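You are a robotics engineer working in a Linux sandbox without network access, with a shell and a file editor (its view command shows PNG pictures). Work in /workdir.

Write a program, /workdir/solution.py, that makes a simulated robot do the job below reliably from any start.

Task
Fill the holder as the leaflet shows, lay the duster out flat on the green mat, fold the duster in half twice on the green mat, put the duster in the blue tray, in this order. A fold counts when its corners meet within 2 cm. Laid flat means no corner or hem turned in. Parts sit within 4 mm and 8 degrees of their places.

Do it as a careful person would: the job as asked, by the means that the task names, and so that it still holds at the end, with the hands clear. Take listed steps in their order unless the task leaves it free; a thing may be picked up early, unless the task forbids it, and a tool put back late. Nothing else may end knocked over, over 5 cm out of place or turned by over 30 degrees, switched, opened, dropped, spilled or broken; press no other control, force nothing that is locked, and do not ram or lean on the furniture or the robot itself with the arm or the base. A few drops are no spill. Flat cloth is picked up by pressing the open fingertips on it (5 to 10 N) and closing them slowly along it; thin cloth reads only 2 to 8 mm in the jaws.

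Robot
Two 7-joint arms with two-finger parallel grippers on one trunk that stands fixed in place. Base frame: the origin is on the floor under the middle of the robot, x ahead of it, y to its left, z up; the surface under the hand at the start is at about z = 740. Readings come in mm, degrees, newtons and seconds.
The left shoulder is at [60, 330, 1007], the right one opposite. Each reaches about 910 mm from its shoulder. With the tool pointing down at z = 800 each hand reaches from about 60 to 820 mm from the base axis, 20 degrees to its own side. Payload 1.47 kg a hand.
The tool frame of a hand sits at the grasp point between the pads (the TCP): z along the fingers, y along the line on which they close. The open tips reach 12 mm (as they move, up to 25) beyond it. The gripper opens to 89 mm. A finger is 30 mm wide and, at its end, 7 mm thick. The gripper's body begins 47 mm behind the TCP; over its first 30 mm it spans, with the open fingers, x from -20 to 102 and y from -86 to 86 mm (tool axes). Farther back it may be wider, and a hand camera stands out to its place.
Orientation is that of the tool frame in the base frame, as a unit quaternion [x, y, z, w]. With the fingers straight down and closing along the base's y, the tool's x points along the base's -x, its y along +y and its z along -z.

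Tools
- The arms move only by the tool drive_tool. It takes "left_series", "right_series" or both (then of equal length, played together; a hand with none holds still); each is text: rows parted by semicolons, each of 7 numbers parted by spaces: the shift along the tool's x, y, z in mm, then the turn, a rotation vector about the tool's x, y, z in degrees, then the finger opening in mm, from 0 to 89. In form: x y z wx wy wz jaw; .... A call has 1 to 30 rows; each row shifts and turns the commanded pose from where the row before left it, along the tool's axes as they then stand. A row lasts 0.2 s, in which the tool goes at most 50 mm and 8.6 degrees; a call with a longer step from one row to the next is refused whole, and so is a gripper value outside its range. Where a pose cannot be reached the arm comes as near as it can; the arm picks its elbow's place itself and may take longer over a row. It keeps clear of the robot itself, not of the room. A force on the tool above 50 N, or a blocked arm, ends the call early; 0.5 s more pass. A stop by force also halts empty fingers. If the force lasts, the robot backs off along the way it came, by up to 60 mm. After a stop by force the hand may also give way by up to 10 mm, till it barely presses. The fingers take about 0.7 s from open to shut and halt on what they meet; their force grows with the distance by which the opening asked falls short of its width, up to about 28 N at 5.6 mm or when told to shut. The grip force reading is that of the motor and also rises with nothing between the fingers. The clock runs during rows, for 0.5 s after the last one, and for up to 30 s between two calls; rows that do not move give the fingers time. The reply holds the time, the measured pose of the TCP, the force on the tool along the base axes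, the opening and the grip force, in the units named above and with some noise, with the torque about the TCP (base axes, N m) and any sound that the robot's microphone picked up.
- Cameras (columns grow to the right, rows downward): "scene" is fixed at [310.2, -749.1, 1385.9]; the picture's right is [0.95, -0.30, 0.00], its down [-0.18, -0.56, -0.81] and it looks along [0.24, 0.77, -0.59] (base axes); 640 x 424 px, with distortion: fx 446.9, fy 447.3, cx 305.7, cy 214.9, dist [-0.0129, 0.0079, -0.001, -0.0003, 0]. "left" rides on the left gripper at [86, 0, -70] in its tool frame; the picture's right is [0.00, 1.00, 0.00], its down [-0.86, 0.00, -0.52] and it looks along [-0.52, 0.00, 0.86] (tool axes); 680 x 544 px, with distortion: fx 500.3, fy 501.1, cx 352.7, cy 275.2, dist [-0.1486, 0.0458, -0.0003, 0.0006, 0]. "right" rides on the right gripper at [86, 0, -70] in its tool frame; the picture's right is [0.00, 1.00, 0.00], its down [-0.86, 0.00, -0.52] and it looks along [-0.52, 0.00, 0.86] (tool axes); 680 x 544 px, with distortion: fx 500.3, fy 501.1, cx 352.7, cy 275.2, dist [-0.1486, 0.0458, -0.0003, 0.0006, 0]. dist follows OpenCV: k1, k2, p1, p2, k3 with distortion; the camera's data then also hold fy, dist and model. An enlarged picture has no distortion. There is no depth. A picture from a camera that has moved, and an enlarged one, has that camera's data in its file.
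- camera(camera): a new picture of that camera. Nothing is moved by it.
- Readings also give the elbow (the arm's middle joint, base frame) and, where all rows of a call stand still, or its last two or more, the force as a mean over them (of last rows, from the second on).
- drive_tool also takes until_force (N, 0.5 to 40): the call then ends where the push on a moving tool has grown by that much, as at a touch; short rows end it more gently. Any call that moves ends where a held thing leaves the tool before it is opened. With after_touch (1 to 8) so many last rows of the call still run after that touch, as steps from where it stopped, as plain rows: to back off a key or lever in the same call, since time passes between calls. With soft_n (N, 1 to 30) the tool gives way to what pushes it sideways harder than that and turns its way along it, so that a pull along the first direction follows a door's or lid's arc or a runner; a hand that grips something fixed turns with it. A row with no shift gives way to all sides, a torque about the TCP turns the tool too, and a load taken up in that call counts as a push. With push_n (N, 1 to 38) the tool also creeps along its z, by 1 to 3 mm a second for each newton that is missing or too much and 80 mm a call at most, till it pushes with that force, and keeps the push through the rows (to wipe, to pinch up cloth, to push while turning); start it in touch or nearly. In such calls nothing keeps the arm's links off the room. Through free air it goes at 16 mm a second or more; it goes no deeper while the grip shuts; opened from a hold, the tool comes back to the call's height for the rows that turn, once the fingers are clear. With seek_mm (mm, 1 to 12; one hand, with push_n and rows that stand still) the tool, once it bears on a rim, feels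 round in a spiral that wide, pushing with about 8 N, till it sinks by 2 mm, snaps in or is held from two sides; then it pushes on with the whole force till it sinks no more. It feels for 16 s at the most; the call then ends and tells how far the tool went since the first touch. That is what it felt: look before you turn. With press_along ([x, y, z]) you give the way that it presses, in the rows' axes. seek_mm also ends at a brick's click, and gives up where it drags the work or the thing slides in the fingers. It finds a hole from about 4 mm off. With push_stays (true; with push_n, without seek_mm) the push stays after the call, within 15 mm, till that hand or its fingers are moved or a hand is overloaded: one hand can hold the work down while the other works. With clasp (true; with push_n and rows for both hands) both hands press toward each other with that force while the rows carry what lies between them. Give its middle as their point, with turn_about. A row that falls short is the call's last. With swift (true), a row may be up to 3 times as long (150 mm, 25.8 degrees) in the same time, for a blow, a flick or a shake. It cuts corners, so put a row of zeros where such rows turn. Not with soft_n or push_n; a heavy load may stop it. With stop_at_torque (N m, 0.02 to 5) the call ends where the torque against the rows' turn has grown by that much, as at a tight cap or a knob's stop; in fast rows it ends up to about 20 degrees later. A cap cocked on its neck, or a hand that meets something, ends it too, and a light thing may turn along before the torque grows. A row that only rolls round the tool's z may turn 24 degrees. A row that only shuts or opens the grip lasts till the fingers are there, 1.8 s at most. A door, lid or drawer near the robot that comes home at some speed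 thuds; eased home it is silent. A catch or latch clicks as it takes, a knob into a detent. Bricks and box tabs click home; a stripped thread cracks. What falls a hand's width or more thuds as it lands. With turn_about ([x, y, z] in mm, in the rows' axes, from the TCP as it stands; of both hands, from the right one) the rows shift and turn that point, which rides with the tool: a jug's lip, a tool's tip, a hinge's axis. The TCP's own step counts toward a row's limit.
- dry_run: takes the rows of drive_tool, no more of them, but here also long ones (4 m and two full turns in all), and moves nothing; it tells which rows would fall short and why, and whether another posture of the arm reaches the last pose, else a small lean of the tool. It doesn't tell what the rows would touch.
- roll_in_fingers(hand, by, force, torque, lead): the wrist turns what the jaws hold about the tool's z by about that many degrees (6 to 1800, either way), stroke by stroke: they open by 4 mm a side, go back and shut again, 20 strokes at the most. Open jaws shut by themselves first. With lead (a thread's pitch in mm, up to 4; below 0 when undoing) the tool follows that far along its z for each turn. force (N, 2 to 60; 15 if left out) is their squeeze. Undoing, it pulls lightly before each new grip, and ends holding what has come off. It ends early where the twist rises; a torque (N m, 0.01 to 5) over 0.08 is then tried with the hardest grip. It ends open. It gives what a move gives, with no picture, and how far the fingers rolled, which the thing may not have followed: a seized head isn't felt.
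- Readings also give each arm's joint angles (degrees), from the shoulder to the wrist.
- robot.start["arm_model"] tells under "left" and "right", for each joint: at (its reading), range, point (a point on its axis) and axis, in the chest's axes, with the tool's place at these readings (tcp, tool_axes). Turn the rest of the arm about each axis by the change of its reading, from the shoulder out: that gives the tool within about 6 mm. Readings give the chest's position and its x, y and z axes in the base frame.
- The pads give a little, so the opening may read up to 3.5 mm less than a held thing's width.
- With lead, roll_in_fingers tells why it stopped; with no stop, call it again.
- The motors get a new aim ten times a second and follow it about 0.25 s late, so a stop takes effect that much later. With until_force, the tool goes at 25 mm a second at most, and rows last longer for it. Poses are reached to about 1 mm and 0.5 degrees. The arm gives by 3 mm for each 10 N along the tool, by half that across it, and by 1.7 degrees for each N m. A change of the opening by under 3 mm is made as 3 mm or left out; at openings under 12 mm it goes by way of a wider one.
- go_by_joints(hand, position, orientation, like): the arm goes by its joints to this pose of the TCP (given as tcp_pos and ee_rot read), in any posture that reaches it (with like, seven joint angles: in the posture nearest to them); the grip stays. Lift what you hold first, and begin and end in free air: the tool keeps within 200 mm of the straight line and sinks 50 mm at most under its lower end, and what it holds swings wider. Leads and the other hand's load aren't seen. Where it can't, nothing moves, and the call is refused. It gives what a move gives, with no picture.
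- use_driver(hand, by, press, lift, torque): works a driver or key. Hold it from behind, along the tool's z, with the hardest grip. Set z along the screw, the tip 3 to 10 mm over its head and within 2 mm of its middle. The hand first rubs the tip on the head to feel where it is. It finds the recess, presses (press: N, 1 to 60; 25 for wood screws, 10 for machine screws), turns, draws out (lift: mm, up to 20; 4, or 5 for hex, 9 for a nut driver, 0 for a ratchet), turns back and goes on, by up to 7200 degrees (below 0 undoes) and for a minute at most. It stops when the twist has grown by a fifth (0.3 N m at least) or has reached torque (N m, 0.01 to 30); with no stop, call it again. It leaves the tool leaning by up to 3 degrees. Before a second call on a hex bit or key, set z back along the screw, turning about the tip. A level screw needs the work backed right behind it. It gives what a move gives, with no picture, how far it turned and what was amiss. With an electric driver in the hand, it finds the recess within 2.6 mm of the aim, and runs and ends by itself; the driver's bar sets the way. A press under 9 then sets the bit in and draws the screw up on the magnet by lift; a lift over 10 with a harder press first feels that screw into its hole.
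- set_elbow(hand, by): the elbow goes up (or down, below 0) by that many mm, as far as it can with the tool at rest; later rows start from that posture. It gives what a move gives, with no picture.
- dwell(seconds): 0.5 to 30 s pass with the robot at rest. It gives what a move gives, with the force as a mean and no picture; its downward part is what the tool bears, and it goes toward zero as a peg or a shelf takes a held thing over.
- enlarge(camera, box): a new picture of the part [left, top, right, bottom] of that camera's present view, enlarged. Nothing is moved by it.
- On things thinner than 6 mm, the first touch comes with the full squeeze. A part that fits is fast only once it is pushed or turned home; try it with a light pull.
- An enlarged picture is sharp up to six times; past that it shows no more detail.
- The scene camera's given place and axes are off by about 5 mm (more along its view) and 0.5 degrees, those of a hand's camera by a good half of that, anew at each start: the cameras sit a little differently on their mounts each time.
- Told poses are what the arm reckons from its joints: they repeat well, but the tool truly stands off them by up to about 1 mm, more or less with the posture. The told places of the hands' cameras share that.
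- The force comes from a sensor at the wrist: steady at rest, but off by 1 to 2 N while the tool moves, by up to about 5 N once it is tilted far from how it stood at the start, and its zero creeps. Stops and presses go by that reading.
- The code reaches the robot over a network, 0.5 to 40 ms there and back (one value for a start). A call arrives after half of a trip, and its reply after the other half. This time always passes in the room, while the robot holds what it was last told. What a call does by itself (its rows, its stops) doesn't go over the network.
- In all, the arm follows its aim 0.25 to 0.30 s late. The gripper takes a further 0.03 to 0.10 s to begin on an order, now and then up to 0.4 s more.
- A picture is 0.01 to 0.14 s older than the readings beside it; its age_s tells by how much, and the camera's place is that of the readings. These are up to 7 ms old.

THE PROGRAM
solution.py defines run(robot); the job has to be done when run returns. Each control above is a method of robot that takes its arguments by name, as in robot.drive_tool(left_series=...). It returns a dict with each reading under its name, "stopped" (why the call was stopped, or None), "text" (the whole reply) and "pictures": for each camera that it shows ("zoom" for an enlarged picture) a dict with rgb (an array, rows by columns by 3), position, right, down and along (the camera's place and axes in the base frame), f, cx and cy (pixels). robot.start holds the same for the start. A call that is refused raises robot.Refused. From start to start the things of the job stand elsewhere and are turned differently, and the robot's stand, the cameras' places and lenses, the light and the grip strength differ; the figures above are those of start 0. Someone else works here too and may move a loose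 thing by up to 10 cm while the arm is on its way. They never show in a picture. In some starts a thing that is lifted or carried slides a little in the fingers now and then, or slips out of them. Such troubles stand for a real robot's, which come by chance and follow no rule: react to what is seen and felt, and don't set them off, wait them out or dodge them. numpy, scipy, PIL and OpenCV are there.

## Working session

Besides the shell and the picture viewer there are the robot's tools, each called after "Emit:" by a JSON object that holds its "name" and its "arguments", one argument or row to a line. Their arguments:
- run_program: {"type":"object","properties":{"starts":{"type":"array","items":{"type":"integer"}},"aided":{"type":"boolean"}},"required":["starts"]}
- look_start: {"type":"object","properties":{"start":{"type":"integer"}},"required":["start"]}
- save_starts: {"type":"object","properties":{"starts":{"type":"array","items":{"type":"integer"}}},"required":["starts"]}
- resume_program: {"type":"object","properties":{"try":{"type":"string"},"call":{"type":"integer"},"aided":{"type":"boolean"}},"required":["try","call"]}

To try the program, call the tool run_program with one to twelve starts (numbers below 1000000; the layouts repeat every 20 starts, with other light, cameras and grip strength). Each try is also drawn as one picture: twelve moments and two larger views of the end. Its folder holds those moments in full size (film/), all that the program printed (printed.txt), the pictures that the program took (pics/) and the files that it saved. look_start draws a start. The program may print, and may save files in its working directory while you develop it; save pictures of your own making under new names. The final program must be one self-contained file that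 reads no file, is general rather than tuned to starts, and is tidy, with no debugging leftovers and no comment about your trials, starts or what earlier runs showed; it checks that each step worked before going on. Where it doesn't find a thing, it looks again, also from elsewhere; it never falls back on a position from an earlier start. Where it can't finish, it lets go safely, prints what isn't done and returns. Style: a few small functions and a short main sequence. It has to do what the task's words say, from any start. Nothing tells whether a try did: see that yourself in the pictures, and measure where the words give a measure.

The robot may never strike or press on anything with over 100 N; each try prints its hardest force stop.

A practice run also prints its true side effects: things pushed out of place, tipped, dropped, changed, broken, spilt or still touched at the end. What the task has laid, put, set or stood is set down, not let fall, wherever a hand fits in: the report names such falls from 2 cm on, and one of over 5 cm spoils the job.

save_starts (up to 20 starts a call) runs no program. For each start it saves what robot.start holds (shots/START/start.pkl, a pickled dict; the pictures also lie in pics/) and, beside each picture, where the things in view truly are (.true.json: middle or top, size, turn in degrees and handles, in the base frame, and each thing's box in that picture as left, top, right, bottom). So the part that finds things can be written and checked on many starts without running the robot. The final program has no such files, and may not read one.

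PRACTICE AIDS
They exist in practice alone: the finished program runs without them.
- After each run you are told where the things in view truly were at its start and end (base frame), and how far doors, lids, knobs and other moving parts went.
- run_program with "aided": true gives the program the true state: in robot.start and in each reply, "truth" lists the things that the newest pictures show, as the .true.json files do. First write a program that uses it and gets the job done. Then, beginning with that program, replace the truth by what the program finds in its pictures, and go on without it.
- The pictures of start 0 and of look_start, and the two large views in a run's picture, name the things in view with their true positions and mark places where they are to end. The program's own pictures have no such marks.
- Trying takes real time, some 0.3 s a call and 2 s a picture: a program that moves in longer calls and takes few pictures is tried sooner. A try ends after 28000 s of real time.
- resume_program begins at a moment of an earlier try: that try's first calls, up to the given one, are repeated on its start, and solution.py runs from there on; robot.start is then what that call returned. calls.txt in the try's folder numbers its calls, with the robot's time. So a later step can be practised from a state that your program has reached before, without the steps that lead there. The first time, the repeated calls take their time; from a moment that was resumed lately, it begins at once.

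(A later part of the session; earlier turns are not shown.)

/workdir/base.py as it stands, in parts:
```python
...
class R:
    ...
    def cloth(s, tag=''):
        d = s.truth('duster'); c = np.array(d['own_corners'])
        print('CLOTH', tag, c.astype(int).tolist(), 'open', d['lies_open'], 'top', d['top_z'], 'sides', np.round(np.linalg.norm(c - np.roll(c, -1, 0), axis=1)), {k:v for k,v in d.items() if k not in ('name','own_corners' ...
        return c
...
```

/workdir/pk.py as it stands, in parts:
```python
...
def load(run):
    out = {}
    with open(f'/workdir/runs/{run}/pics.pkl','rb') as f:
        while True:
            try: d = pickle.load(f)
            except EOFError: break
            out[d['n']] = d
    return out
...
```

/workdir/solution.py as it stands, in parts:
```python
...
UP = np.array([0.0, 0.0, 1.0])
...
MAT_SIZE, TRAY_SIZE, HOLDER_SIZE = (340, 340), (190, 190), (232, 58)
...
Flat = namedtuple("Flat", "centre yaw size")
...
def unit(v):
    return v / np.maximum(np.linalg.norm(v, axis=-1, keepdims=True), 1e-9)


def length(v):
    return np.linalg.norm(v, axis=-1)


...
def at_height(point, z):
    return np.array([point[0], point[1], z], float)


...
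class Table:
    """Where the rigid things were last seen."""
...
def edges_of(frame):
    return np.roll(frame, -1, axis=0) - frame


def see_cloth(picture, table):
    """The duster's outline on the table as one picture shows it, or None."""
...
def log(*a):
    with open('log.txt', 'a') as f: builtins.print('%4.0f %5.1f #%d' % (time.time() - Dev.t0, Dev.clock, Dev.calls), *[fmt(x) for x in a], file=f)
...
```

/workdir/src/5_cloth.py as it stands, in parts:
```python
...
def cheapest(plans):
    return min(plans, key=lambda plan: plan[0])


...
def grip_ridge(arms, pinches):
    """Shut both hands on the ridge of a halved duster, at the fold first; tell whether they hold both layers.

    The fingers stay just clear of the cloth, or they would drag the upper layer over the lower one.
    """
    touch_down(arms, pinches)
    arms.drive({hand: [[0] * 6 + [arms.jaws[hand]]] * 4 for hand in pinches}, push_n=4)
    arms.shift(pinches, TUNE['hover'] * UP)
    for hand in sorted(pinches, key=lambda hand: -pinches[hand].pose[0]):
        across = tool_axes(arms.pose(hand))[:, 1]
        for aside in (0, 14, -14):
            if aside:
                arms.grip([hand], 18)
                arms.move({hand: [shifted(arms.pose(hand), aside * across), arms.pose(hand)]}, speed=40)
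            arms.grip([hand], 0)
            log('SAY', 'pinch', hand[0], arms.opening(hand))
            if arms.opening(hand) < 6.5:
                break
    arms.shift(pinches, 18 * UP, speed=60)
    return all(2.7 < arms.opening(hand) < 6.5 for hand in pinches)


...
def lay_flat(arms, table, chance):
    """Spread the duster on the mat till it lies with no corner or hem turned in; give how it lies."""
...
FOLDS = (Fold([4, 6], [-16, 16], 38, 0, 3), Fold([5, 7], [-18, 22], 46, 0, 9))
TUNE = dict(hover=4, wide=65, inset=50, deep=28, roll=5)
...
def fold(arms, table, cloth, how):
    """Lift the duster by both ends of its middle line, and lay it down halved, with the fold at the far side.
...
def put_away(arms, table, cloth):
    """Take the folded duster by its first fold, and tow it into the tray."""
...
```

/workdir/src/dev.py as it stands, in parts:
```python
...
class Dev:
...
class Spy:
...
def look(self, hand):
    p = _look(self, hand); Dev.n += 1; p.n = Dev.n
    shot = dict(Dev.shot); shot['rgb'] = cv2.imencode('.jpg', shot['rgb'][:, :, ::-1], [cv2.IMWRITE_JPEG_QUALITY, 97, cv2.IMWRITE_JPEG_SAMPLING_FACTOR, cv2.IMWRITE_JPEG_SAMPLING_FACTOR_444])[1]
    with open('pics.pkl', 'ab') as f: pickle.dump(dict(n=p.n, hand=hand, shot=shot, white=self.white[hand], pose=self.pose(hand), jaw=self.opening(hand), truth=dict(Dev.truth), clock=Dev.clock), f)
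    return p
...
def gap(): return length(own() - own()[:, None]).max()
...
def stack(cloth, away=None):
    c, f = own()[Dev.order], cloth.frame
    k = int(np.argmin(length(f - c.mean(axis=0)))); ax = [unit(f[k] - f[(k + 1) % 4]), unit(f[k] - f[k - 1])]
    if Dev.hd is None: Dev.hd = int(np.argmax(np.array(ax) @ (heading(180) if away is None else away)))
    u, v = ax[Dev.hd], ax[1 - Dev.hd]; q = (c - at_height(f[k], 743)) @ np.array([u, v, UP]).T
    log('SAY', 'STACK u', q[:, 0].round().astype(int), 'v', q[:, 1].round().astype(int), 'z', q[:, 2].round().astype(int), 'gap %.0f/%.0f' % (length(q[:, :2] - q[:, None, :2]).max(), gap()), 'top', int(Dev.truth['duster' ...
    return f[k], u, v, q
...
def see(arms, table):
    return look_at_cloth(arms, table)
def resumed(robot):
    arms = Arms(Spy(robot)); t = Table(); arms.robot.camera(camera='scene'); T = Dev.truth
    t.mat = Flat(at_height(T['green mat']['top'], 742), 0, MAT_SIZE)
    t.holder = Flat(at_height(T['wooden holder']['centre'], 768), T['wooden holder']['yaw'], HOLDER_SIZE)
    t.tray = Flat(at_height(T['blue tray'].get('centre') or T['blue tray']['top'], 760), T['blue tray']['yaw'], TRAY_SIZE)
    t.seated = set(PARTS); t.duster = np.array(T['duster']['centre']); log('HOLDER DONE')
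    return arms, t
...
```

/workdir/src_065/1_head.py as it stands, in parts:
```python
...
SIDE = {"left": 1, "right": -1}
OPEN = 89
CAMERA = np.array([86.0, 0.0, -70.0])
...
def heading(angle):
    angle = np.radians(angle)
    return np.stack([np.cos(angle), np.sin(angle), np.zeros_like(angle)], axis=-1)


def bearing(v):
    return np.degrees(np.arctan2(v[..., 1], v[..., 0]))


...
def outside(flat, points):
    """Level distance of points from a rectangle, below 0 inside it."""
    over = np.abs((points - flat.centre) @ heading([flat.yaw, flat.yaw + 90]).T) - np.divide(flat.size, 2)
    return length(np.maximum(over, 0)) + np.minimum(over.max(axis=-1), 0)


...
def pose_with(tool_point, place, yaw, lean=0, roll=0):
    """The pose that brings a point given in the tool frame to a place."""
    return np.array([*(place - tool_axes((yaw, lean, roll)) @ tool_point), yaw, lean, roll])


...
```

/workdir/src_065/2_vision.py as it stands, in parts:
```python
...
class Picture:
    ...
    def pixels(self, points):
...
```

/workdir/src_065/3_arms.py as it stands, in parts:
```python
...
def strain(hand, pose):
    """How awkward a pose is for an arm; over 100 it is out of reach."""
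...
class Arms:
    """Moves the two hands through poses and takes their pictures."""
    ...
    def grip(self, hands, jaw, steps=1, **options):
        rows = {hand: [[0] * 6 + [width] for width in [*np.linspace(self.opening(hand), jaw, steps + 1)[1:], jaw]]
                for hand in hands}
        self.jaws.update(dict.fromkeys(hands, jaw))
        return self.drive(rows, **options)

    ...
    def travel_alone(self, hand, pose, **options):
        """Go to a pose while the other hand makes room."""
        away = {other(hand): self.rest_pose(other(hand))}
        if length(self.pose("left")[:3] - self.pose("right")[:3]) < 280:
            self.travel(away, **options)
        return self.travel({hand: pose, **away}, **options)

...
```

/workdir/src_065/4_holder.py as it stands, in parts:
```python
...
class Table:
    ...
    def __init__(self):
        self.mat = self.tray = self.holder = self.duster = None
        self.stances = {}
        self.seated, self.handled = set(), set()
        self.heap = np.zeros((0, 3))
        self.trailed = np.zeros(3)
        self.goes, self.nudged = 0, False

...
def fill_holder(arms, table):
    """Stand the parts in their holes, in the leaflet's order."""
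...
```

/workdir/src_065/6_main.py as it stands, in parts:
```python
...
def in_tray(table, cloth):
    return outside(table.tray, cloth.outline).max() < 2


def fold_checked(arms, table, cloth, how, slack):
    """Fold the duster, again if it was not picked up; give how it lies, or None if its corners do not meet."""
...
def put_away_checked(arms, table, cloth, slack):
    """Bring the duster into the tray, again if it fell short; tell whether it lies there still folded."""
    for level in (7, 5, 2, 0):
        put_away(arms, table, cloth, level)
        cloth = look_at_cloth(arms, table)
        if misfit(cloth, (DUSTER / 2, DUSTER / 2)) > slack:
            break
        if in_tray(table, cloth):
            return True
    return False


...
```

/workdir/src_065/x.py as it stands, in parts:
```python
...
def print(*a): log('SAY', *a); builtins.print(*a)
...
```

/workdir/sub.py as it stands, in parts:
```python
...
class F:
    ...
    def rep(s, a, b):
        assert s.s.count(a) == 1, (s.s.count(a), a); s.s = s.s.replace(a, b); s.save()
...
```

```bash
cd /workdir && cat > t27.py <<'E'
import glob,re,sys,numpy as np, pk, pickle
import solution as S
from solution import *
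def table_of(T):
    t=Table(); t.mat = Flat(at_height(T['green mat']['top'], 742), 0, MAT_SIZE)
    t.holder = Flat(at_height(T['wooden holder']['centre'], 768), T['wooden holder']['yaw'], HOLDER_SIZE); return t
if __name__=='__main__':
  rows=[]
  for f in sorted(sum([glob.glob(f'runs/{r}_*/log.txt') for r in sys.argv[1:]],[])):
    L=open(f).read().split('\n'); act=None; c=None; n=None; D=pk.load(f[5:-8])
    for l in L:
        if ' ACT ' in l: act=l.split('ACT ')[1].split()[0]; before=c; nb=n
        if ' TRUE ' in l: c=np.array(eval(re.search(r'\[\[.*?\]\]',l).group(0)),float)
        if ' SEEN ' in l and 'frame' in l:
            n=int(re.search(r'SEEN p(\d+)',l).group(1))
            if act=='fold_first':
                inner=np.argsort(np.argsort(before[:,0]))>=2; s=c[~inner,1].mean()-c[inner,1].mean()
                p=pk.pic(D[nb]); cl=see_cloth(p,table_of(p.truth)); h=see_cloth(pk.pic(D[n]),table_of(p.truth))
                rows.append((f[5:-8],s,cl.outline,cl.frame,h.outline,h.frame,before,c,inner))
            act=None
  pickle.dump(rows,open('v/fold1.pkl','wb'))
E
python3 t27.py 034 044; cat > t28.py <<'E'
import pickle
from solution import *
rows=pickle.load(open('v/fold1.pkl','rb')); X=[];Y=[]
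for name,s,o,f,ho,hf,b,c,inner in rows:
    e=edges_of(f); ey=unit(e[3]-e[1]); ex=np.cross(ey,UP)
    q=((o-f.mean(0))@np.array([ex,ey]).T); m=cv2.moments(q.astype(np.float32)); sh=m['mu11']/m['mu20']*275
    sl=[]
    for ax,sg in ((1,1),(1,-1),(0,1),(0,-1)):
        k=(sg*q[:,ax]>110)&(abs(q[:,1-ax])<112); sl.append(np.polyfit(q[k,1-ax],q[k,ax],1)[0]*275)
    he=length(edges_of(hf))
    print(name,'s %.1f mom %.1f'%(s,sh),np.array(sl),'%.1f'%(sum(sl)/2),'halved',he.round()); X.append([sh,sum(sl)/2,length(f[0]-f[2])-length(f[1]-f[3])]);Y.append(s)
X=np.array(X);Y=np.array(Y)
for k in range(3):
    a=X[:,k]@Y/(X[:,k]@X[:,k]); print(k,a,np.std(Y-a*X[:,k]),np.std(Y))
E
python3 t28.py
```

```text
034_start101 s -6.5 mom 4.3 [ 6.9  2.1 -1.2  1.3] 4.5 halved [139. 285. 141. 276.]
034_start102 s -0.5 mom -13.1 [ -6.3 -20.4  -0.1   0.5] -13.2 halved [153. 282. 147. 270.]
034_start103 s -7.0 mom 3.2 [ 4.1  0.5  6.  -7.1] 1.8 halved [139. 281. 140. 279.]
034_start103 s -7.0 mom 3.3 [ 0.7  3.7  0.6 -0.4] 2.3 halved [141. 283. 140. 279.]
034_start106 s -1.0 mom 8.5 [7.4 7.  4.  0. ] 9.2 halved [140. 284. 142. 281.]
034_start106 s 1.5 mom 1.5 [ 1.  -0.5  0.4  3.4] 2.2 halved [140. 283. 142. 283.]
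034_start107 s 6.0 mom -8.8 [-10.3  -8.6   3.9   0.8] -7.1 halved [141. 287. 142. 279.]
034_start107 s -14.5 mom 20.9 [21.7 18.8  3.6  0. ] 22.0 halved [140. 291. 140. 273.]
034_start109 s 2.0 mom 3.7 [ 5.3  4.2 -2.6  2.3] 4.6 halved [140. 277. 141. 275.]
034_start112 s -3.0 mom 20.9 [15.9 28.9 -9.2  7.9] 21.7 halved [140. 284. 141. 271.]
034_start113 s 3.5 mom 0.3 [ 1.8 -0.3 -0.8 -1.3] -0.3 halved [141. 281. 142. 278.]
034_start113 s 2.0 mom -6.6 [-2.7 -4.7 -5.  -1.8] -7.1 halved [140. 285. 140. 283.]
034_start114 s 0.0 mom 5.1 [ 3.6  7.4 -0.4  1.5] 6.1 halved [141. 279. 138. 272.]
034_start114 s 0.0 mom 11.9 [13.2 11.9  2.7 -2.1] 12.9 halved [138. 279. 139. 273.]
034_start116 s -0.5 mom 6.5 [ 4.6 10.3 -0.6 -1.4] 6.4 halved [138. 279. 138. 276.]
034_start119 s 0.0 mom -1.7 [ 0.  -2.9 -1.1 -0.6] -2.3 halved [141. 280. 142. 279.]
044_start120 s 2.0 mom -17.7 [-20.6 -21.8  12.2  -9.8] -20.0 halved [140. 283. 140. 272.]
044_start120 s -11.0 mom 16.9 [19.9 12.6  7.2 -3.2] 18.2 halved [141. 290. 140. 269.]
044_start122 s 7.5 mom -9.0 [ -9.1 -11.8  -3.2   3. ] -10.6 halved [138. 280. 137. 270.]
044_start122 s -1.0 mom 9.2 [5.6 7.5 6.1 1.8] 10.5 halved [137. 276. 138. 273.]
044_start123 s -7.0 mom 10.7 [ 4.4 14.8 -4.9  6.4] 10.4 halved [139. 282. 139. 277.]
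044_start124 s 14.5 mom -8.4 [-7.1 -9.9 -0.2 -0.7] -9.0 halved [140. 291. 150. 278.]
044_start125 s -1.5 mom 16.0 [ 9.6 19.4  1.4  3.2] 16.8 halved [140. 280. 137. 273.]
044_start128 s 8.0 mom 0.9 [ 2.5  0.6  3.5 -1.3] 2.7 halved [141. 284. 137. 279.]
044_start130 s 2.5 mom 4.5 [ 3.   6.3  1.1 -3. ] 3.6 halved [139. 278. 138. 277.]
044_start130 s 5.5 mom -6.5 [-6.6 -5.5  2.5 -1.6] -5.7 halved [140. 282. 138. 277.]
044_start131 s 12.0 mom -8.5 [-9.8 -5.5 -3.5  2.6] -8.1 halved [138. 284. 139. 272.]
044_start135 s 2.5 mom -11.6 [ -5.2 -16.6  -6.1   6.1] -10.8 halved [140. 281. 138. 271.]
044_start135 s 5.5 mom -3.5 [-3.9 -1.1 -2.4  2.7] -2.4 halved [137. 279. 139. 274.]
044_start137 s 3.0 mom 4.8 [ 5.3  5.6 -2.6  1.8] 5.0 halved [139. 283. 142. 278.]
044_start138 s 4.5 mom -11.5 [-11.  -11.2   3.8  -9.3] -13.9 halved [140. 283. 141. 275.]
044_start138 s -6.0 mom 4.7 [ 0.3  7.8  4.9 -3.2] 4.9 halved [141. 284. 137. 277.]
0 -0.3942786198704656 4.592822964550012 6.127550489388072
1 -0.3588859176388611 4.725416011207233 6.127550489388072
2 -0.29439670513983507 4.621240021420117 6.127550489388072
```

```bash
cd /workdir && python3 - <<'E'
from sub import F
f=F('6_main.py')
f.rep('''    for level in (7, 5, 2, 0):
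        put_away(arms, table, cloth, level)''','''    for _ in range(4):
        put_away(arms, table, cloth)''')
f=F('4_holder.py')
f.rep("self.mat = self.tray = self.holder = self.duster = None","self.mat = self.tray = self.holder = self.duster = self.spine = None")
f=F('5_cloth.py')
f.rep("            arms.grip([hand], 0)\n            log","            arms.grip([hand], 0, steps=1 if aside else 2)\n            log")
E
cat > src/p.py <<'E'
RNG = np.random.default_rng()
def corner_shots(arms, table, cloth):
    c, u, v, q = stack(cloth); out = unit(u + v)
    for off, height in ((None, 0), (190, 270)):
        hand = Dev.hand
        if off:
            cands = [(strain(h, p), h, p) for h in SIDE for yaw in (bearing(out) + 180, bearing(out), bearing(out) + 90, bearing(out) - 90) for lean, roll in [{0: (-51, 0), 180: (-5, 0), 90: (-31, 0), 270: (-31, 0)}[round(yaw - bearing(out) - 180) % 360]]
                     for p in [pose_with(CAMERA, c + off * out * (1 if lean != -31 else 0.75) + height * UP, yaw, lean, roll)]]
            cost, hand, pose = cheapest(cands)
            if cost > 100: return
            arms.travel_alone(hand, pose, jaw=OPEN, settle=1)
        p = arms.look(hand); px = p.pixels(c + np.array([[15, 15], [-70, 15], [-70, -70], [15, -70]]) @ [u, v])
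        lo, hi = np.maximum(px.min(0), 0).astype(int), np.minimum(px.max(0), [679, 543]).astype(int)
        try: z = arms.robot.enlarge(camera=hand, box=[*lo.tolist(), *hi.tolist()])['pictures']['zoom']
        except arms.robot.Refused: continue
        z = dict(z); z['rgb'] = cv2.imencode('.png', z['rgb'][:, :, ::-1])[1]
        with open('corners.pkl', 'ab') as f: pickle.dump(dict(shot=z, c=c, u=u, v=v, q=q, off=off, frame=cloth.frame, outline=cloth.outline, white=arms.white[hand], call=Dev.calls), f)
def run(robot):
    Dev.limit = LIMIT
    try:
        if RESUME: arms, table = resumed(robot); Dev.inner = np.array([1, 0, 0, 1], bool)
        else:
            arms, table = Arms(Spy(robot)), Table(); fill_holder(arms, table); log('HOLDER DONE')
        chance = np.random.default_rng(0)
        while True:
            if RESUME: cloth = see(arms, table)
            else: cloth = fold_checked(arms, table, lay_flat(arms, table, chance), FOLDS[0], 2)
            if cloth is None: continue
            if not RESUME: TUNE.update(hover=int(RNG.choice([6, 8])), inset=int(RNG.choice([48, 62])), deep=int(RNG.choice([28, 34])), roll=int(RNG.choice([0, 2])))
            log('SAY', 'pinch', list(TUNE.values())); Dev.limit = 1e9
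            fold(arms, table, cloth, FOLDS[1]); cloth = see(arms, table)
            if gap() < 60: corner_shots(arms, table, cloth)
            if gap() < 35 or RESUME and gap() < 60:
                if RNG.random() < 0.5 and not RESUME: table.spine = heading(0); log('SAY', 'pinch crease2')
                for _ in range(2):
                    put_away(arms, table, cloth); cloth = see(arms, table); log('SAY', 'pinch in', int(outside(table.tray, cloth.outline).max()), (cloth.centre - table.tray.centre)[:2].astype(int))
                    if gap() > 60: break
                    corner_shots(arms, table, cloth)
                    if in_tray(table, cloth): break
            Dev.limit = LIMIT
            if RESUME or time.time() - Dev.t0 > LIMIT - 350: break
    except Exception:
        import traceback; log(traceback.format_exc()[-500:])
    log('DONE')
RESUME, LIMIT = False, 2900
E
./build.sh p
```

```text
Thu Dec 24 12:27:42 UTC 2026
```

Emit:
{"name": "run_program", "arguments": {
  "starts": [140,141,142,143,144,146,147,149,152,153,156,159],
  "aided": true
}}

```text
start 140: the program ran to its end; ended at 983 s after 459 calls; force stops 0; side effects: none; picture: runs/069_start140/film.png
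truly, at the start (base frame, mm): wooden holder middle [735.0, 40.0, 755.0], turned -109.0 degrees; spray bottle middle [512.0, -22.0, 799.0], turned -138.0 degrees; glue stick middle [481.0, 135.0, 786.0], turned 9.0 degrees; grease pot middle [482.0, 75.0, 766.0], turned 149.0 degrees; oil bottle middle [607.0, -133.0, 791.0], turned 152.0 degrees; nozzle tube middle [577.0, 82.0, 774.0], turned 14.0 degrees; duster middle [468.0, 250.0, 759.0], its own corners [[576.0, 293.0, 756.0], [538.0, 220.0, 758.0], [364.0, 203.0, 741.0], [464.0, 319.0, 741.0]], 24% lying open; green mat top [547.0, 2.0, 742.0], turned -90.0 degrees; blue tray top [491.0, -302.0, 744.0], turned -92.0 degrees; blue tray middle [491.0, -302.0, 751.0], turned -92.0 degrees
truly, at the end (base frame, mm): wooden holder middle [735.0, 40.0, 755.0], turned -109.0 degrees; spray bottle middle [766.0, 128.0, 807.0], turned -119.0 degrees; glue stick middle [753.0, 85.0, 794.0], turned -29.0 degrees; grease pot middle [733.0, 37.0, 775.0], turned 166.0 degrees; oil bottle middle [718.0, -13.0, 800.0], turned -154.0 degrees; nozzle tube middle [704.0, -52.0, 783.0], turned 33.0 degrees; duster middle [479.0, 45.0, 748.0], its own corners [[418.0, 105.0, 756.0], [413.0, 97.0, 748.0], [392.0, 99.0, 753.0], [428.0, 123.0, 749.0]], 29% lying open; green mat top [547.0, 2.0, 742.0], turned -90.0 degrees; blue tray top [491.0, -302.0, 744.0], turned -92.0 degrees

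start 141: the program ran to its end; ended at 1086 s after 516 calls; force stops 0; side effects: none; picture: runs/069_start141/film.png
truly, at the start (base frame, mm): wooden holder middle [645.0, -175.0, 755.0], turned -85.0 degrees; spray bottle middle [596.0, 41.0, 799.0], turned -158.0 degrees; glue stick middle [544.0, 161.0, 786.0], turned -54.0 degrees; grease pot middle [312.0, 103.0, 766.0], turned 0.0 degrees; oil bottle middle [466.0, 25.0, 791.0], turned -143.0 degrees; nozzle tube middle [498.0, -37.0, 774.0], turned -76.0 degrees; duster middle [441.0, 281.0, 758.0], its own corners [[535.0, 306.0, 741.0], [487.0, 243.0, 763.0], [343.0, 231.0, 741.0], [438.0, 368.0, 741.0]], 25% lying open; green mat top [447.0, 2.0, 742.0], turned -90.0 degrees; blue tray top [372.0, -184.0, 746.0], turned -180.0 degrees; blue tray middle [372.0, -184.0, 753.0], turned -180.0 degrees
truly, at the end (base frame, mm): wooden holder middle [644.0, -175.0, 755.0], turned -85.0 degrees; spray bottle middle [639.0, -84.0, 807.0], turned -168.0 degrees; glue stick middle [641.0, -128.0, 794.0], turned -3.0 degrees; grease pot middle [644.0, -178.0, 774.0], turned -10.0 degrees; oil bottle middle [650.0, -231.0, 799.0], turned -75.0 degrees; nozzle tube middle [653.0, -272.0, 782.0], turned 10.0 degrees; duster middle [376.0, 53.0, 747.0], its own corners [[321.0, -20.0, 747.0], [333.0, -20.0, 746.0], [325.0, -22.0, 743.0], [295.0, 9.0, 753.0]], 27% lying open; green mat top [447.0, 2.0, 742.0], turned -90.0 degrees; blue tray top [371.0, -214.0, 745.0], turned 180.0 degrees; blue tray middle [371.0, -214.0, 752.0], turned 180.0 degrees

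start 142: the program ran to its end; ended at 313 s after 197 calls; force stops 0; side effects: none; picture: runs/069_start142/film.png
truly, at the start (base frame, mm): wooden holder middle [712.0, -310.0, 753.0], turned 84.0 degrees; spray bottle middle [587.0, -272.0, 799.0], turned 106.0 degrees; glue stick middle [379.0, -236.0, 786.0], turned -35.0 degrees; grease pot middle [488.0, -268.0, 766.0], turned 171.0 degrees; oil bottle middle [428.0, -183.0, 791.0], turned -171.0 degrees; nozzle tube middle [599.0, 2.0, 774.0], turned -75.0 degrees; duster middle [506.0, 167.0, 759.0], its own corners [[609.0, 205.0, 751.0], [570.0, 143.0, 752.0], [419.0, 140.0, 742.0], [473.0, 249.0, 741.0]], 23% lying open; green mat top [497.0, -148.0, 742.0], turned -90.0 degrees; blue tray top [496.0, -435.0, 744.0], turned -102.0 degrees; blue tray middle [496.0, -435.0, 751.0], turned -102.0 degrees
truly, at the end (base frame, mm): wooden holder middle [713.0, -310.0, 753.0], turned 84.0 degrees; spray bottle middle [704.0, -400.0, 806.0], turned 115.0 degrees; glue stick middle [707.0, -357.0, 793.0], turned 68.0 degrees; grease pot middle [713.0, -306.0, 773.0], turned -146.0 degrees; oil bottle middle [718.0, -253.0, 798.0], turned -81.0 degrees; nozzle tube middle [715.0, -108.0, 748.0], turned -66.0 degrees; duster middle [506.0, 167.0, 759.0], its own corners [[609.0, 205.0, 751.0], [570.0, 143.0, 752.0], [419.0, 140.0, 742.0], [473.0, 249.0, 741.0]], 23% lying open; green mat top [497.0, -148.0, 742.0], turned -90.0 degrees; blue tray top [496.0, -435.0, 744.0], turned -102.0 degrees; blue tray middle [496.0, -435.0, 751.0], turned -102.0 degrees

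start 143: the program ran to its end; ended at 1200 s after 575 calls; force stops 0; side effects: none; picture: runs/069_start143/film.png
truly, at the start (base frame, mm): wooden holder middle [716.0, -7.0, 753.0], turned -84.0 degrees; spray bottle middle [468.0, 69.0, 799.0], turned -14.0 degrees; glue stick middle [553.0, -24.0, 786.0], turned -6.0 degrees; grease pot middle [505.0, -101.0, 766.0], turned -39.0 degrees; oil bottle middle [363.0, 134.0, 790.0], turned -144.0 degrees; nozzle tube middle [641.0, 97.0, 774.0], turned -147.0 degrees; duster middle [498.0, 218.0, 758.0], its own corners [[581.0, 281.0, 741.0], [567.0, 190.0, 757.0], [416.0, 181.0, 742.0], [417.0, 275.0, 745.0]], 25% lying open; green mat top [497.0, -48.0, 742.0], turned -90.0 degrees; blue tray top [574.0, -269.0, 745.0], turned -175.0 degrees; blue tray middle [574.0, -269.0, 752.0], turned -175.0 degrees
truly, at the end (base frame, mm): wooden holder middle [715.0, -7.0, 753.0], turned -84.0 degrees; spray bottle middle [706.0, 84.0, 806.0], turned 35.0 degrees; glue stick middle [710.0, 41.0, 793.0], turned -36.0 degrees; grease pot middle [717.0, -11.0, 773.0], turned -60.0 degrees; oil bottle middle [720.0, -62.0, 798.0], turned -90.0 degrees; nozzle tube middle [726.0, -104.0, 781.0], turned -86.0 degrees; duster middle [423.0, -20.0, 747.0], its own corners [[358.0, 34.0, 743.0], [377.0, 40.0, 743.0], [368.0, 63.0, 743.0], [326.0, 23.0, 743.0]], 31% lying open; green mat top [497.0, -48.0, 742.0], turned -90.0 degrees; blue tray top [574.0, -269.0, 745.0], turned -175.0 degrees

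start 144: the program ran to its end; ended at 1218 s after 606 calls; force stops 1, the hardest at 50 N; side effects: none; picture: runs/069_start144/film.png
truly, at the start (base frame, mm): wooden holder middle [714.0, -63.0, 753.0], turned -91.0 degrees; spray bottle middle [408.0, -44.0, 799.0], turned 8.0 degrees; glue stick middle [516.0, -2.0, 786.0], turned 122.0 degrees; grease pot middle [472.0, 84.0, 766.0], turned 133.0 degrees; oil bottle middle [512.0, -69.0, 791.0], turned 103.0 degrees; nozzle tube middle [342.0, 30.0, 774.0], turned -104.0 degrees; duster middle [462.0, 377.0, 758.0], its own corners [[560.0, 432.0, 741.0], [527.0, 371.0, 775.0], [385.0, 333.0, 741.0], [383.0, 424.0, 755.0]], 23% lying open; green mat top [447.0, 52.0, 742.0], turned -90.0 degrees; blue tray top [418.0, -242.0, 744.0], turned -96.0 degrees; blue tray middle [418.0, -242.0, 751.0], turned -96.0 degrees
truly, at the end (base frame, mm): duster middle [422.0, -230.0, 748.0], its own corners [[373.0, -151.0, 755.0], [371.0, -152.0, 754.0], [362.0, -162.0, 745.0], [370.0, -161.0, 761.0]], 27% lying open; blue tray top [418.0, -242.0, 744.0], turned -96.0 degrees; blue tray middle [418.0, -242.0, 751.0], turned -96.0 degrees; teal t-shirt middle [504.0, -709.0, 775.0], its own corners (two of the hem, then the upper outer ends) [[423.0, -704.0, 742.0], [499.0, -686.0, 741.0], [520.0, -807.0, 741.0], [443.0, -636.0, 743.0]], the middle of its top edge [596.0, -761.0, 742.0], 17% lying open

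start 146: the program ran to its end; ended at 1065 s after 522 calls; force stops 0; side effects: none; picture: runs/069_start146/film.png
truly, at the start (base frame, mm): wooden holder middle [690.0, -190.0, 755.0], turned 118.0 degrees; spray bottle middle [652.0, 50.0, 799.0], turned -73.0 degrees; glue stick middle [434.0, -146.0, 786.0], turned -84.0 degrees; grease pot middle [517.0, -125.0, 766.0], turned 130.0 degrees; oil bottle middle [532.0, -191.0, 791.0], turned 27.0 degrees; nozzle tube middle [500.0, 81.0, 774.0], turned -56.0 degrees; duster middle [437.0, 279.0, 758.0], its own corners [[526.0, 344.0, 745.0], [500.0, 270.0, 761.0], [356.0, 197.0, 742.0], [407.0, 342.0, 741.0]], 23% lying open; green mat top [497.0, -48.0, 742.0], turned -90.0 degrees; blue tray top [456.0, -364.0, 744.0], turned -91.0 degrees; blue tray middle [456.0, -364.0, 751.0], turned -91.0 degrees
truly, at the end (base frame, mm): wooden holder middle [691.0, -189.0, 755.0], turned 117.0 degrees; spray bottle middle [735.0, -271.0, 807.0], turned -95.0 degrees; glue stick middle [715.0, -230.0, 794.0], turned 146.0 degrees; grease pot middle [691.0, -185.0, 775.0], turned 39.0 degrees; oil bottle middle [667.0, -138.0, 800.0], turned -81.0 degrees; nozzle tube middle [648.0, -102.0, 783.0], turned -156.0 degrees; duster middle [456.0, -344.0, 749.0], its own corners [[529.0, -296.0, 746.0], [521.0, -280.0, 750.0], [520.0, -277.0, 752.0], [514.0, -274.0, 753.0]], 26% lying open; green mat top [497.0, -48.0, 742.0], turned -90.0 degrees; blue tray top [456.0, -364.0, 744.0], turned -91.0 degrees; blue tray middle [456.0, -364.0, 751.0], turned -91.0 degrees; leaflet middle [912.0, -102.0, 873.0], turned -93.0 degrees

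start 147: the program ran to its end; ended at 1143 s after 539 calls; force stops 0; side effects: none; picture: runs/069_start147/film.png
truly, at the start (base frame, mm): wooden holder middle [558.0, 95.0, 755.0], turned -83.0 degrees; spray bottle middle [392.0, -102.0, 799.0], turned -12.0 degrees; glue stick middle [318.0, -52.0, 786.0], turned 144.0 degrees; grease pot middle [339.0, 52.0, 766.0], turned -101.0 degrees; oil bottle middle [433.0, -170.0, 791.0], turned -95.0 degrees; nozzle tube middle [532.0, -134.0, 774.0], turned -4.0 degrees; duster middle [359.0, 206.0, 758.0], its own corners [[463.0, 247.0, 741.0], [430.0, 183.0, 755.0], [283.0, 197.0, 742.0], [284.0, 265.0, 748.0]], 23% lying open; blue tray top [430.0, -371.0, 744.0], turned -89.0 degrees; blue tray middle [430.0, -371.0, 751.0], turned -89.0 degrees; leaflet middle [753.0, -104.0, 873.0], turned -89.0 degrees
truly, at the end (base frame, mm): wooden holder middle [558.0, 95.0, 755.0], turned -82.0 degrees; spray bottle middle [544.0, 186.0, 806.0], turned -32.0 degrees; glue stick middle [551.0, 142.0, 794.0], turned -25.0 degrees; grease pot middle [558.0, 92.0, 775.0], turned -89.0 degrees; oil bottle middle [565.0, 39.0, 800.0], turned -104.0 degrees; nozzle tube middle [572.0, -1.0, 784.0], turned 36.0 degrees; duster middle [309.0, -95.0, 745.0], its own corners [[249.0, -233.0, 744.0], [247.0, -231.0, 743.0], [246.0, 47.0, 743.0], [246.0, 43.0, 745.0]], 49% lying open; green mat top [397.0, -98.0, 742.0], turned -90.0 degrees; blue tray top [430.0, -371.0, 744.0], turned -89.0 degrees

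start 149: the program ran to its end; ended at 1239 s after 603 calls; force stops 0; side effects: none; picture: runs/069_start149/film.png
truly, at the start (base frame, mm): wooden holder middle [745.0, -141.0, 755.0], turned 102.0 degrees; spray bottle middle [504.0, 182.0, 799.0], turned -51.0 degrees; glue stick middle [477.0, -7.0, 786.0], turned -138.0 degrees; grease pot middle [543.0, -89.0, 766.0], turned 85.0 degrees; oil bottle middle [581.0, 118.0, 791.0], turned 139.0 degrees; nozzle tube middle [543.0, 47.0, 774.0], turned -145.0 degrees; duster middle [529.0, 362.0, 760.0], its own corners [[630.0, 409.0, 754.0], [583.0, 339.0, 770.0], [446.0, 306.0, 742.0], [484.0, 437.0, 741.0]], 24% lying open; green mat top [547.0, 52.0, 742.0], turned -90.0 degrees; blue tray top [523.0, -245.0, 744.0], turned -90.0 degrees; blue tray middle [523.0, -245.0, 751.0], turned -90.0 degrees
truly, at the end (base frame, mm): wooden holder middle [746.0, -141.0, 755.0], turned 102.0 degrees; spray bottle middle [767.0, -230.0, 807.0], turned -93.0 degrees; glue stick middle [757.0, -187.0, 794.0], turned 105.0 degrees; grease pot middle [744.0, -138.0, 774.0], turned 126.0 degrees; oil bottle middle [734.0, -87.0, 800.0], turned -179.0 degrees; nozzle tube middle [726.0, -46.0, 783.0], turned -133.0 degrees; duster middle [474.0, 158.0, 754.0], its own corners [[498.0, 218.0, 743.0], [436.0, 32.0, 754.0], [479.0, 23.0, 758.0], [486.0, 192.0, 750.0]], 32% lying open; green mat top [547.0, 52.0, 742.0], turned -90.0 degrees; blue tray top [523.0, -245.0, 744.0], turned -90.0 degrees; blue tray middle [523.0, -245.0, 751.0], turned -90.0 degrees

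start 152: the program ran to its end; ended at 1177 s after 545 calls; force stops 0; side effects: none; picture: runs/069_start152/film.png
truly, at the start (base frame, mm): wooden holder middle [727.0, 61.0, 755.0], turned 67.0 degrees; spray bottle middle [549.0, -97.0, 799.0], turned -25.0 degrees; glue stick middle [420.0, -143.0, 786.0], turned -91.0 degrees; grease pot middle [517.0, -5.0, 766.0], turned 117.0 degrees; oil bottle middle [440.0, -17.0, 791.0], turned 105.0 degrees; nozzle tube middle [606.0, -124.0, 774.0], turned -112.0 degrees; duster middle [511.0, 262.0, 757.0], its own corners [[600.0, 311.0, 741.0], [558.0, 234.0, 769.0], [426.0, 171.0, 741.0], [447.0, 327.0, 750.0]], 25% lying open; green mat top [547.0, -98.0, 742.0], turned -90.0 degrees; blue tray top [505.0, -395.0, 744.0], turned -89.0 degrees; blue tray middle [505.0, -395.0, 751.0], turned -89.0 degrees
truly, at the end (base frame, mm): wooden holder middle [727.0, 61.0, 755.0], turned 67.0 degrees; spray bottle middle [693.0, -24.0, 809.0], turned 5.0 degrees; glue stick middle [711.0, 18.0, 795.0], turned -112.0 degrees; grease pot middle [729.0, 64.0, 775.0], turned 47.0 degrees; oil bottle middle [751.0, 112.0, 799.0], turned -135.0 degrees; nozzle tube middle [766.0, 151.0, 782.0], turned -142.0 degrees; duster middle [464.0, -108.0, 745.0], its own corners [[400.0, -243.0, 753.0], [401.0, -248.0, 743.0], [404.0, 28.0, 745.0], [406.0, 32.0, 746.0]], 50% lying open; green mat top [547.0, -98.0, 742.0], turned -90.0 degrees; blue tray top [505.0, -395.0, 744.0], turned -89.0 degrees

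start 153: the program ran to its end; ended at 1162 s after 526 calls; force stops 0; side effects: none; picture: runs/069_start153/film.png
truly, at the start (base frame, mm): wooden holder middle [580.0, -42.0, 755.0], turned 47.0 degrees; spray bottle middle [363.0, -95.0, 799.0], turned 16.0 degrees; glue stick middle [439.0, 118.0, 786.0], turned -61.0 degrees; grease pot middle [511.0, 182.0, 766.0], turned -85.0 degrees; oil bottle middle [335.0, 90.0, 791.0], turned -101.0 degrees; nozzle tube middle [289.0, 94.0, 774.0], turned 67.0 degrees; duster middle [347.0, 359.0, 756.0], its own corners [[447.0, 404.0, 741.0], [406.0, 341.0, 767.0], [254.0, 318.0, 741.0], [267.0, 414.0, 753.0]], 24% lying open; green mat top [397.0, 52.0, 742.0], turned -90.0 degrees; blue tray top [347.0, -249.0, 744.0], turned -84.0 degrees; blue tray middle [347.0, -249.0, 751.0], turned -84.0 degrees; leaflet middle [814.0, 25.0, 873.0], turned -90.0 degrees
truly, at the end (base frame, mm): wooden holder middle [581.0, -40.0, 755.0], turned 48.0 degrees; spray bottle middle [860.0, -522.0, 757.0], turned -55.0 degrees; glue stick middle [550.0, -75.0, 795.0], turned -60.0 degrees; grease pot middle [583.0, -39.0, 775.0], turned -54.0 degrees; oil bottle middle [618.0, 2.0, 799.0], turned -73.0 degrees; nozzle tube middle [645.0, 31.0, 782.0], turned 48.0 degrees; duster middle [416.0, 128.0, 748.0], its own corners [[457.0, 311.0, 756.0], [376.0, 179.0, 744.0], [462.0, -60.0, 764.0], [322.0, 112.0, 743.0]], 43% lying open; green mat top [397.0, 52.0, 742.0], turned -90.0 degrees; blue tray top [347.0, -249.0, 744.0], turned -84.0 degrees; blue tray middle [347.0, -249.0, 751.0], turned -84.0 degrees; teal t-shirt middle [454.0, -709.0, 775.0], its own corners (two of the hem, then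 the upper outer ends) [[373.0, -704.0, 742.0], [449.0, -686.0, 741.0], [470.0, -807.0, 741.0], [393.0, -636.0, 743.0]], the middle of its top edge [546.0, -761.0, 742.0], 17% lying open

start 156: the program ran to its end; ended at 1171 s after 558 calls; force stops 0; side effects: none; picture: runs/069_start156/film.png
truly, at the start (base frame, mm): wooden holder middle [763.0, -71.0, 753.0], turned -88.0 degrees; spray bottle middle [675.0, -9.0, 799.0], turned -139.0 degrees; glue stick middle [538.0, -169.0, 786.0], turned -87.0 degrees; grease pot middle [489.0, -78.0, 766.0], turned 98.0 degrees; oil bottle middle [669.0, -100.0, 791.0], turned -45.0 degrees; nozzle tube middle [459.0, -139.0, 774.0], turned -169.0 degrees; duster middle [524.0, 264.0, 758.0], its own corners [[584.0, 331.0, 741.0], [587.0, 248.0, 766.0], [446.0, 222.0, 742.0], [489.0, 330.0, 741.0]], 23% lying open; green mat top [547.0, -48.0, 742.0], turned -90.0 degrees; blue tray top [548.0, -347.0, 744.0], turned -84.0 degrees; blue tray middle [548.0, -347.0, 751.0], turned -84.0 degrees
truly, at the end (base frame, mm): wooden holder middle [764.0, -71.0, 753.0], turned -88.0 degrees; spray bottle middle [762.0, 22.0, 806.0], turned -127.0 degrees; glue stick middle [762.0, -24.0, 793.0], turned -87.0 degrees; grease pot middle [765.0, -74.0, 773.0], turned 78.0 degrees; oil bottle middle [764.0, -126.0, 798.0], turned 5.0 degrees; nozzle tube middle [766.0, -169.0, 781.0], turned -69.0 degrees; duster middle [510.0, -56.0, 744.0], its own corners [[626.0, -200.0, 743.0], [367.0, -173.0, 742.0], [393.0, 85.0, 757.0], [655.0, 70.0, 751.0]], 95% lying open; green mat top [547.0, -48.0, 742.0], turned -90.0 degrees; blue tray top [548.0, -347.0, 744.0], turned -84.0 degrees

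start 159: the program ran to its end; ended at 1284 s after 634 calls; force stops 0; side effects: none; picture: runs/069_start159/film.png
truly, at the start (base frame, mm): wooden holder middle [577.0, -64.0, 755.0], turned 78.0 degrees; spray bottle middle [378.0, -174.0, 799.0], turned 145.0 degrees; glue stick middle [481.0, 76.0, 786.0], turned 24.0 degrees; grease pot middle [350.0, -67.0, 766.0], turned -48.0 degrees; oil bottle middle [273.0, -108.0, 791.0], turned 117.0 degrees; nozzle tube middle [358.0, -2.0, 774.0], turned 56.0 degrees; duster middle [361.0, 247.0, 758.0], its own corners [[461.0, 301.0, 741.0], [434.0, 222.0, 751.0], [275.0, 210.0, 742.0], [282.0, 308.0, 753.0]], 25% lying open; green mat top [397.0, -48.0, 742.0], turned -90.0 degrees; blue tray top [409.0, -337.0, 744.0], turned -93.0 degrees; blue tray middle [409.0, -337.0, 751.0], turned -93.0 degrees; leaflet middle [765.0, 54.0, 873.0], turned -95.0 degrees
truly, at the end (base frame, mm): wooden holder middle [578.0, -64.0, 755.0], turned 79.0 degrees; spray bottle middle [562.0, -155.0, 808.0], turned 165.0 degrees; glue stick middle [569.0, -110.0, 795.0], turned -55.0 degrees; grease pot middle [578.0, -62.0, 775.0], turned -49.0 degrees; oil bottle middle [589.0, -10.0, 799.0], turned 46.0 degrees; nozzle tube middle [598.0, 31.0, 782.0], turned -44.0 degrees; duster middle [419.0, -310.0, 753.0], its own corners [[331.0, -276.0, 754.0], [383.0, -322.0, 745.0], [349.0, -379.0, 745.0], [335.0, -278.0, 745.0]], 31% lying open; green mat top [397.0, -48.0, 742.0], turned -90.0 degrees; blue tray top [409.0, -337.0, 744.0], turned -93.0 degrees; blue tray middle [409.0, -337.0, 751.0], turned -93.0 degrees
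```

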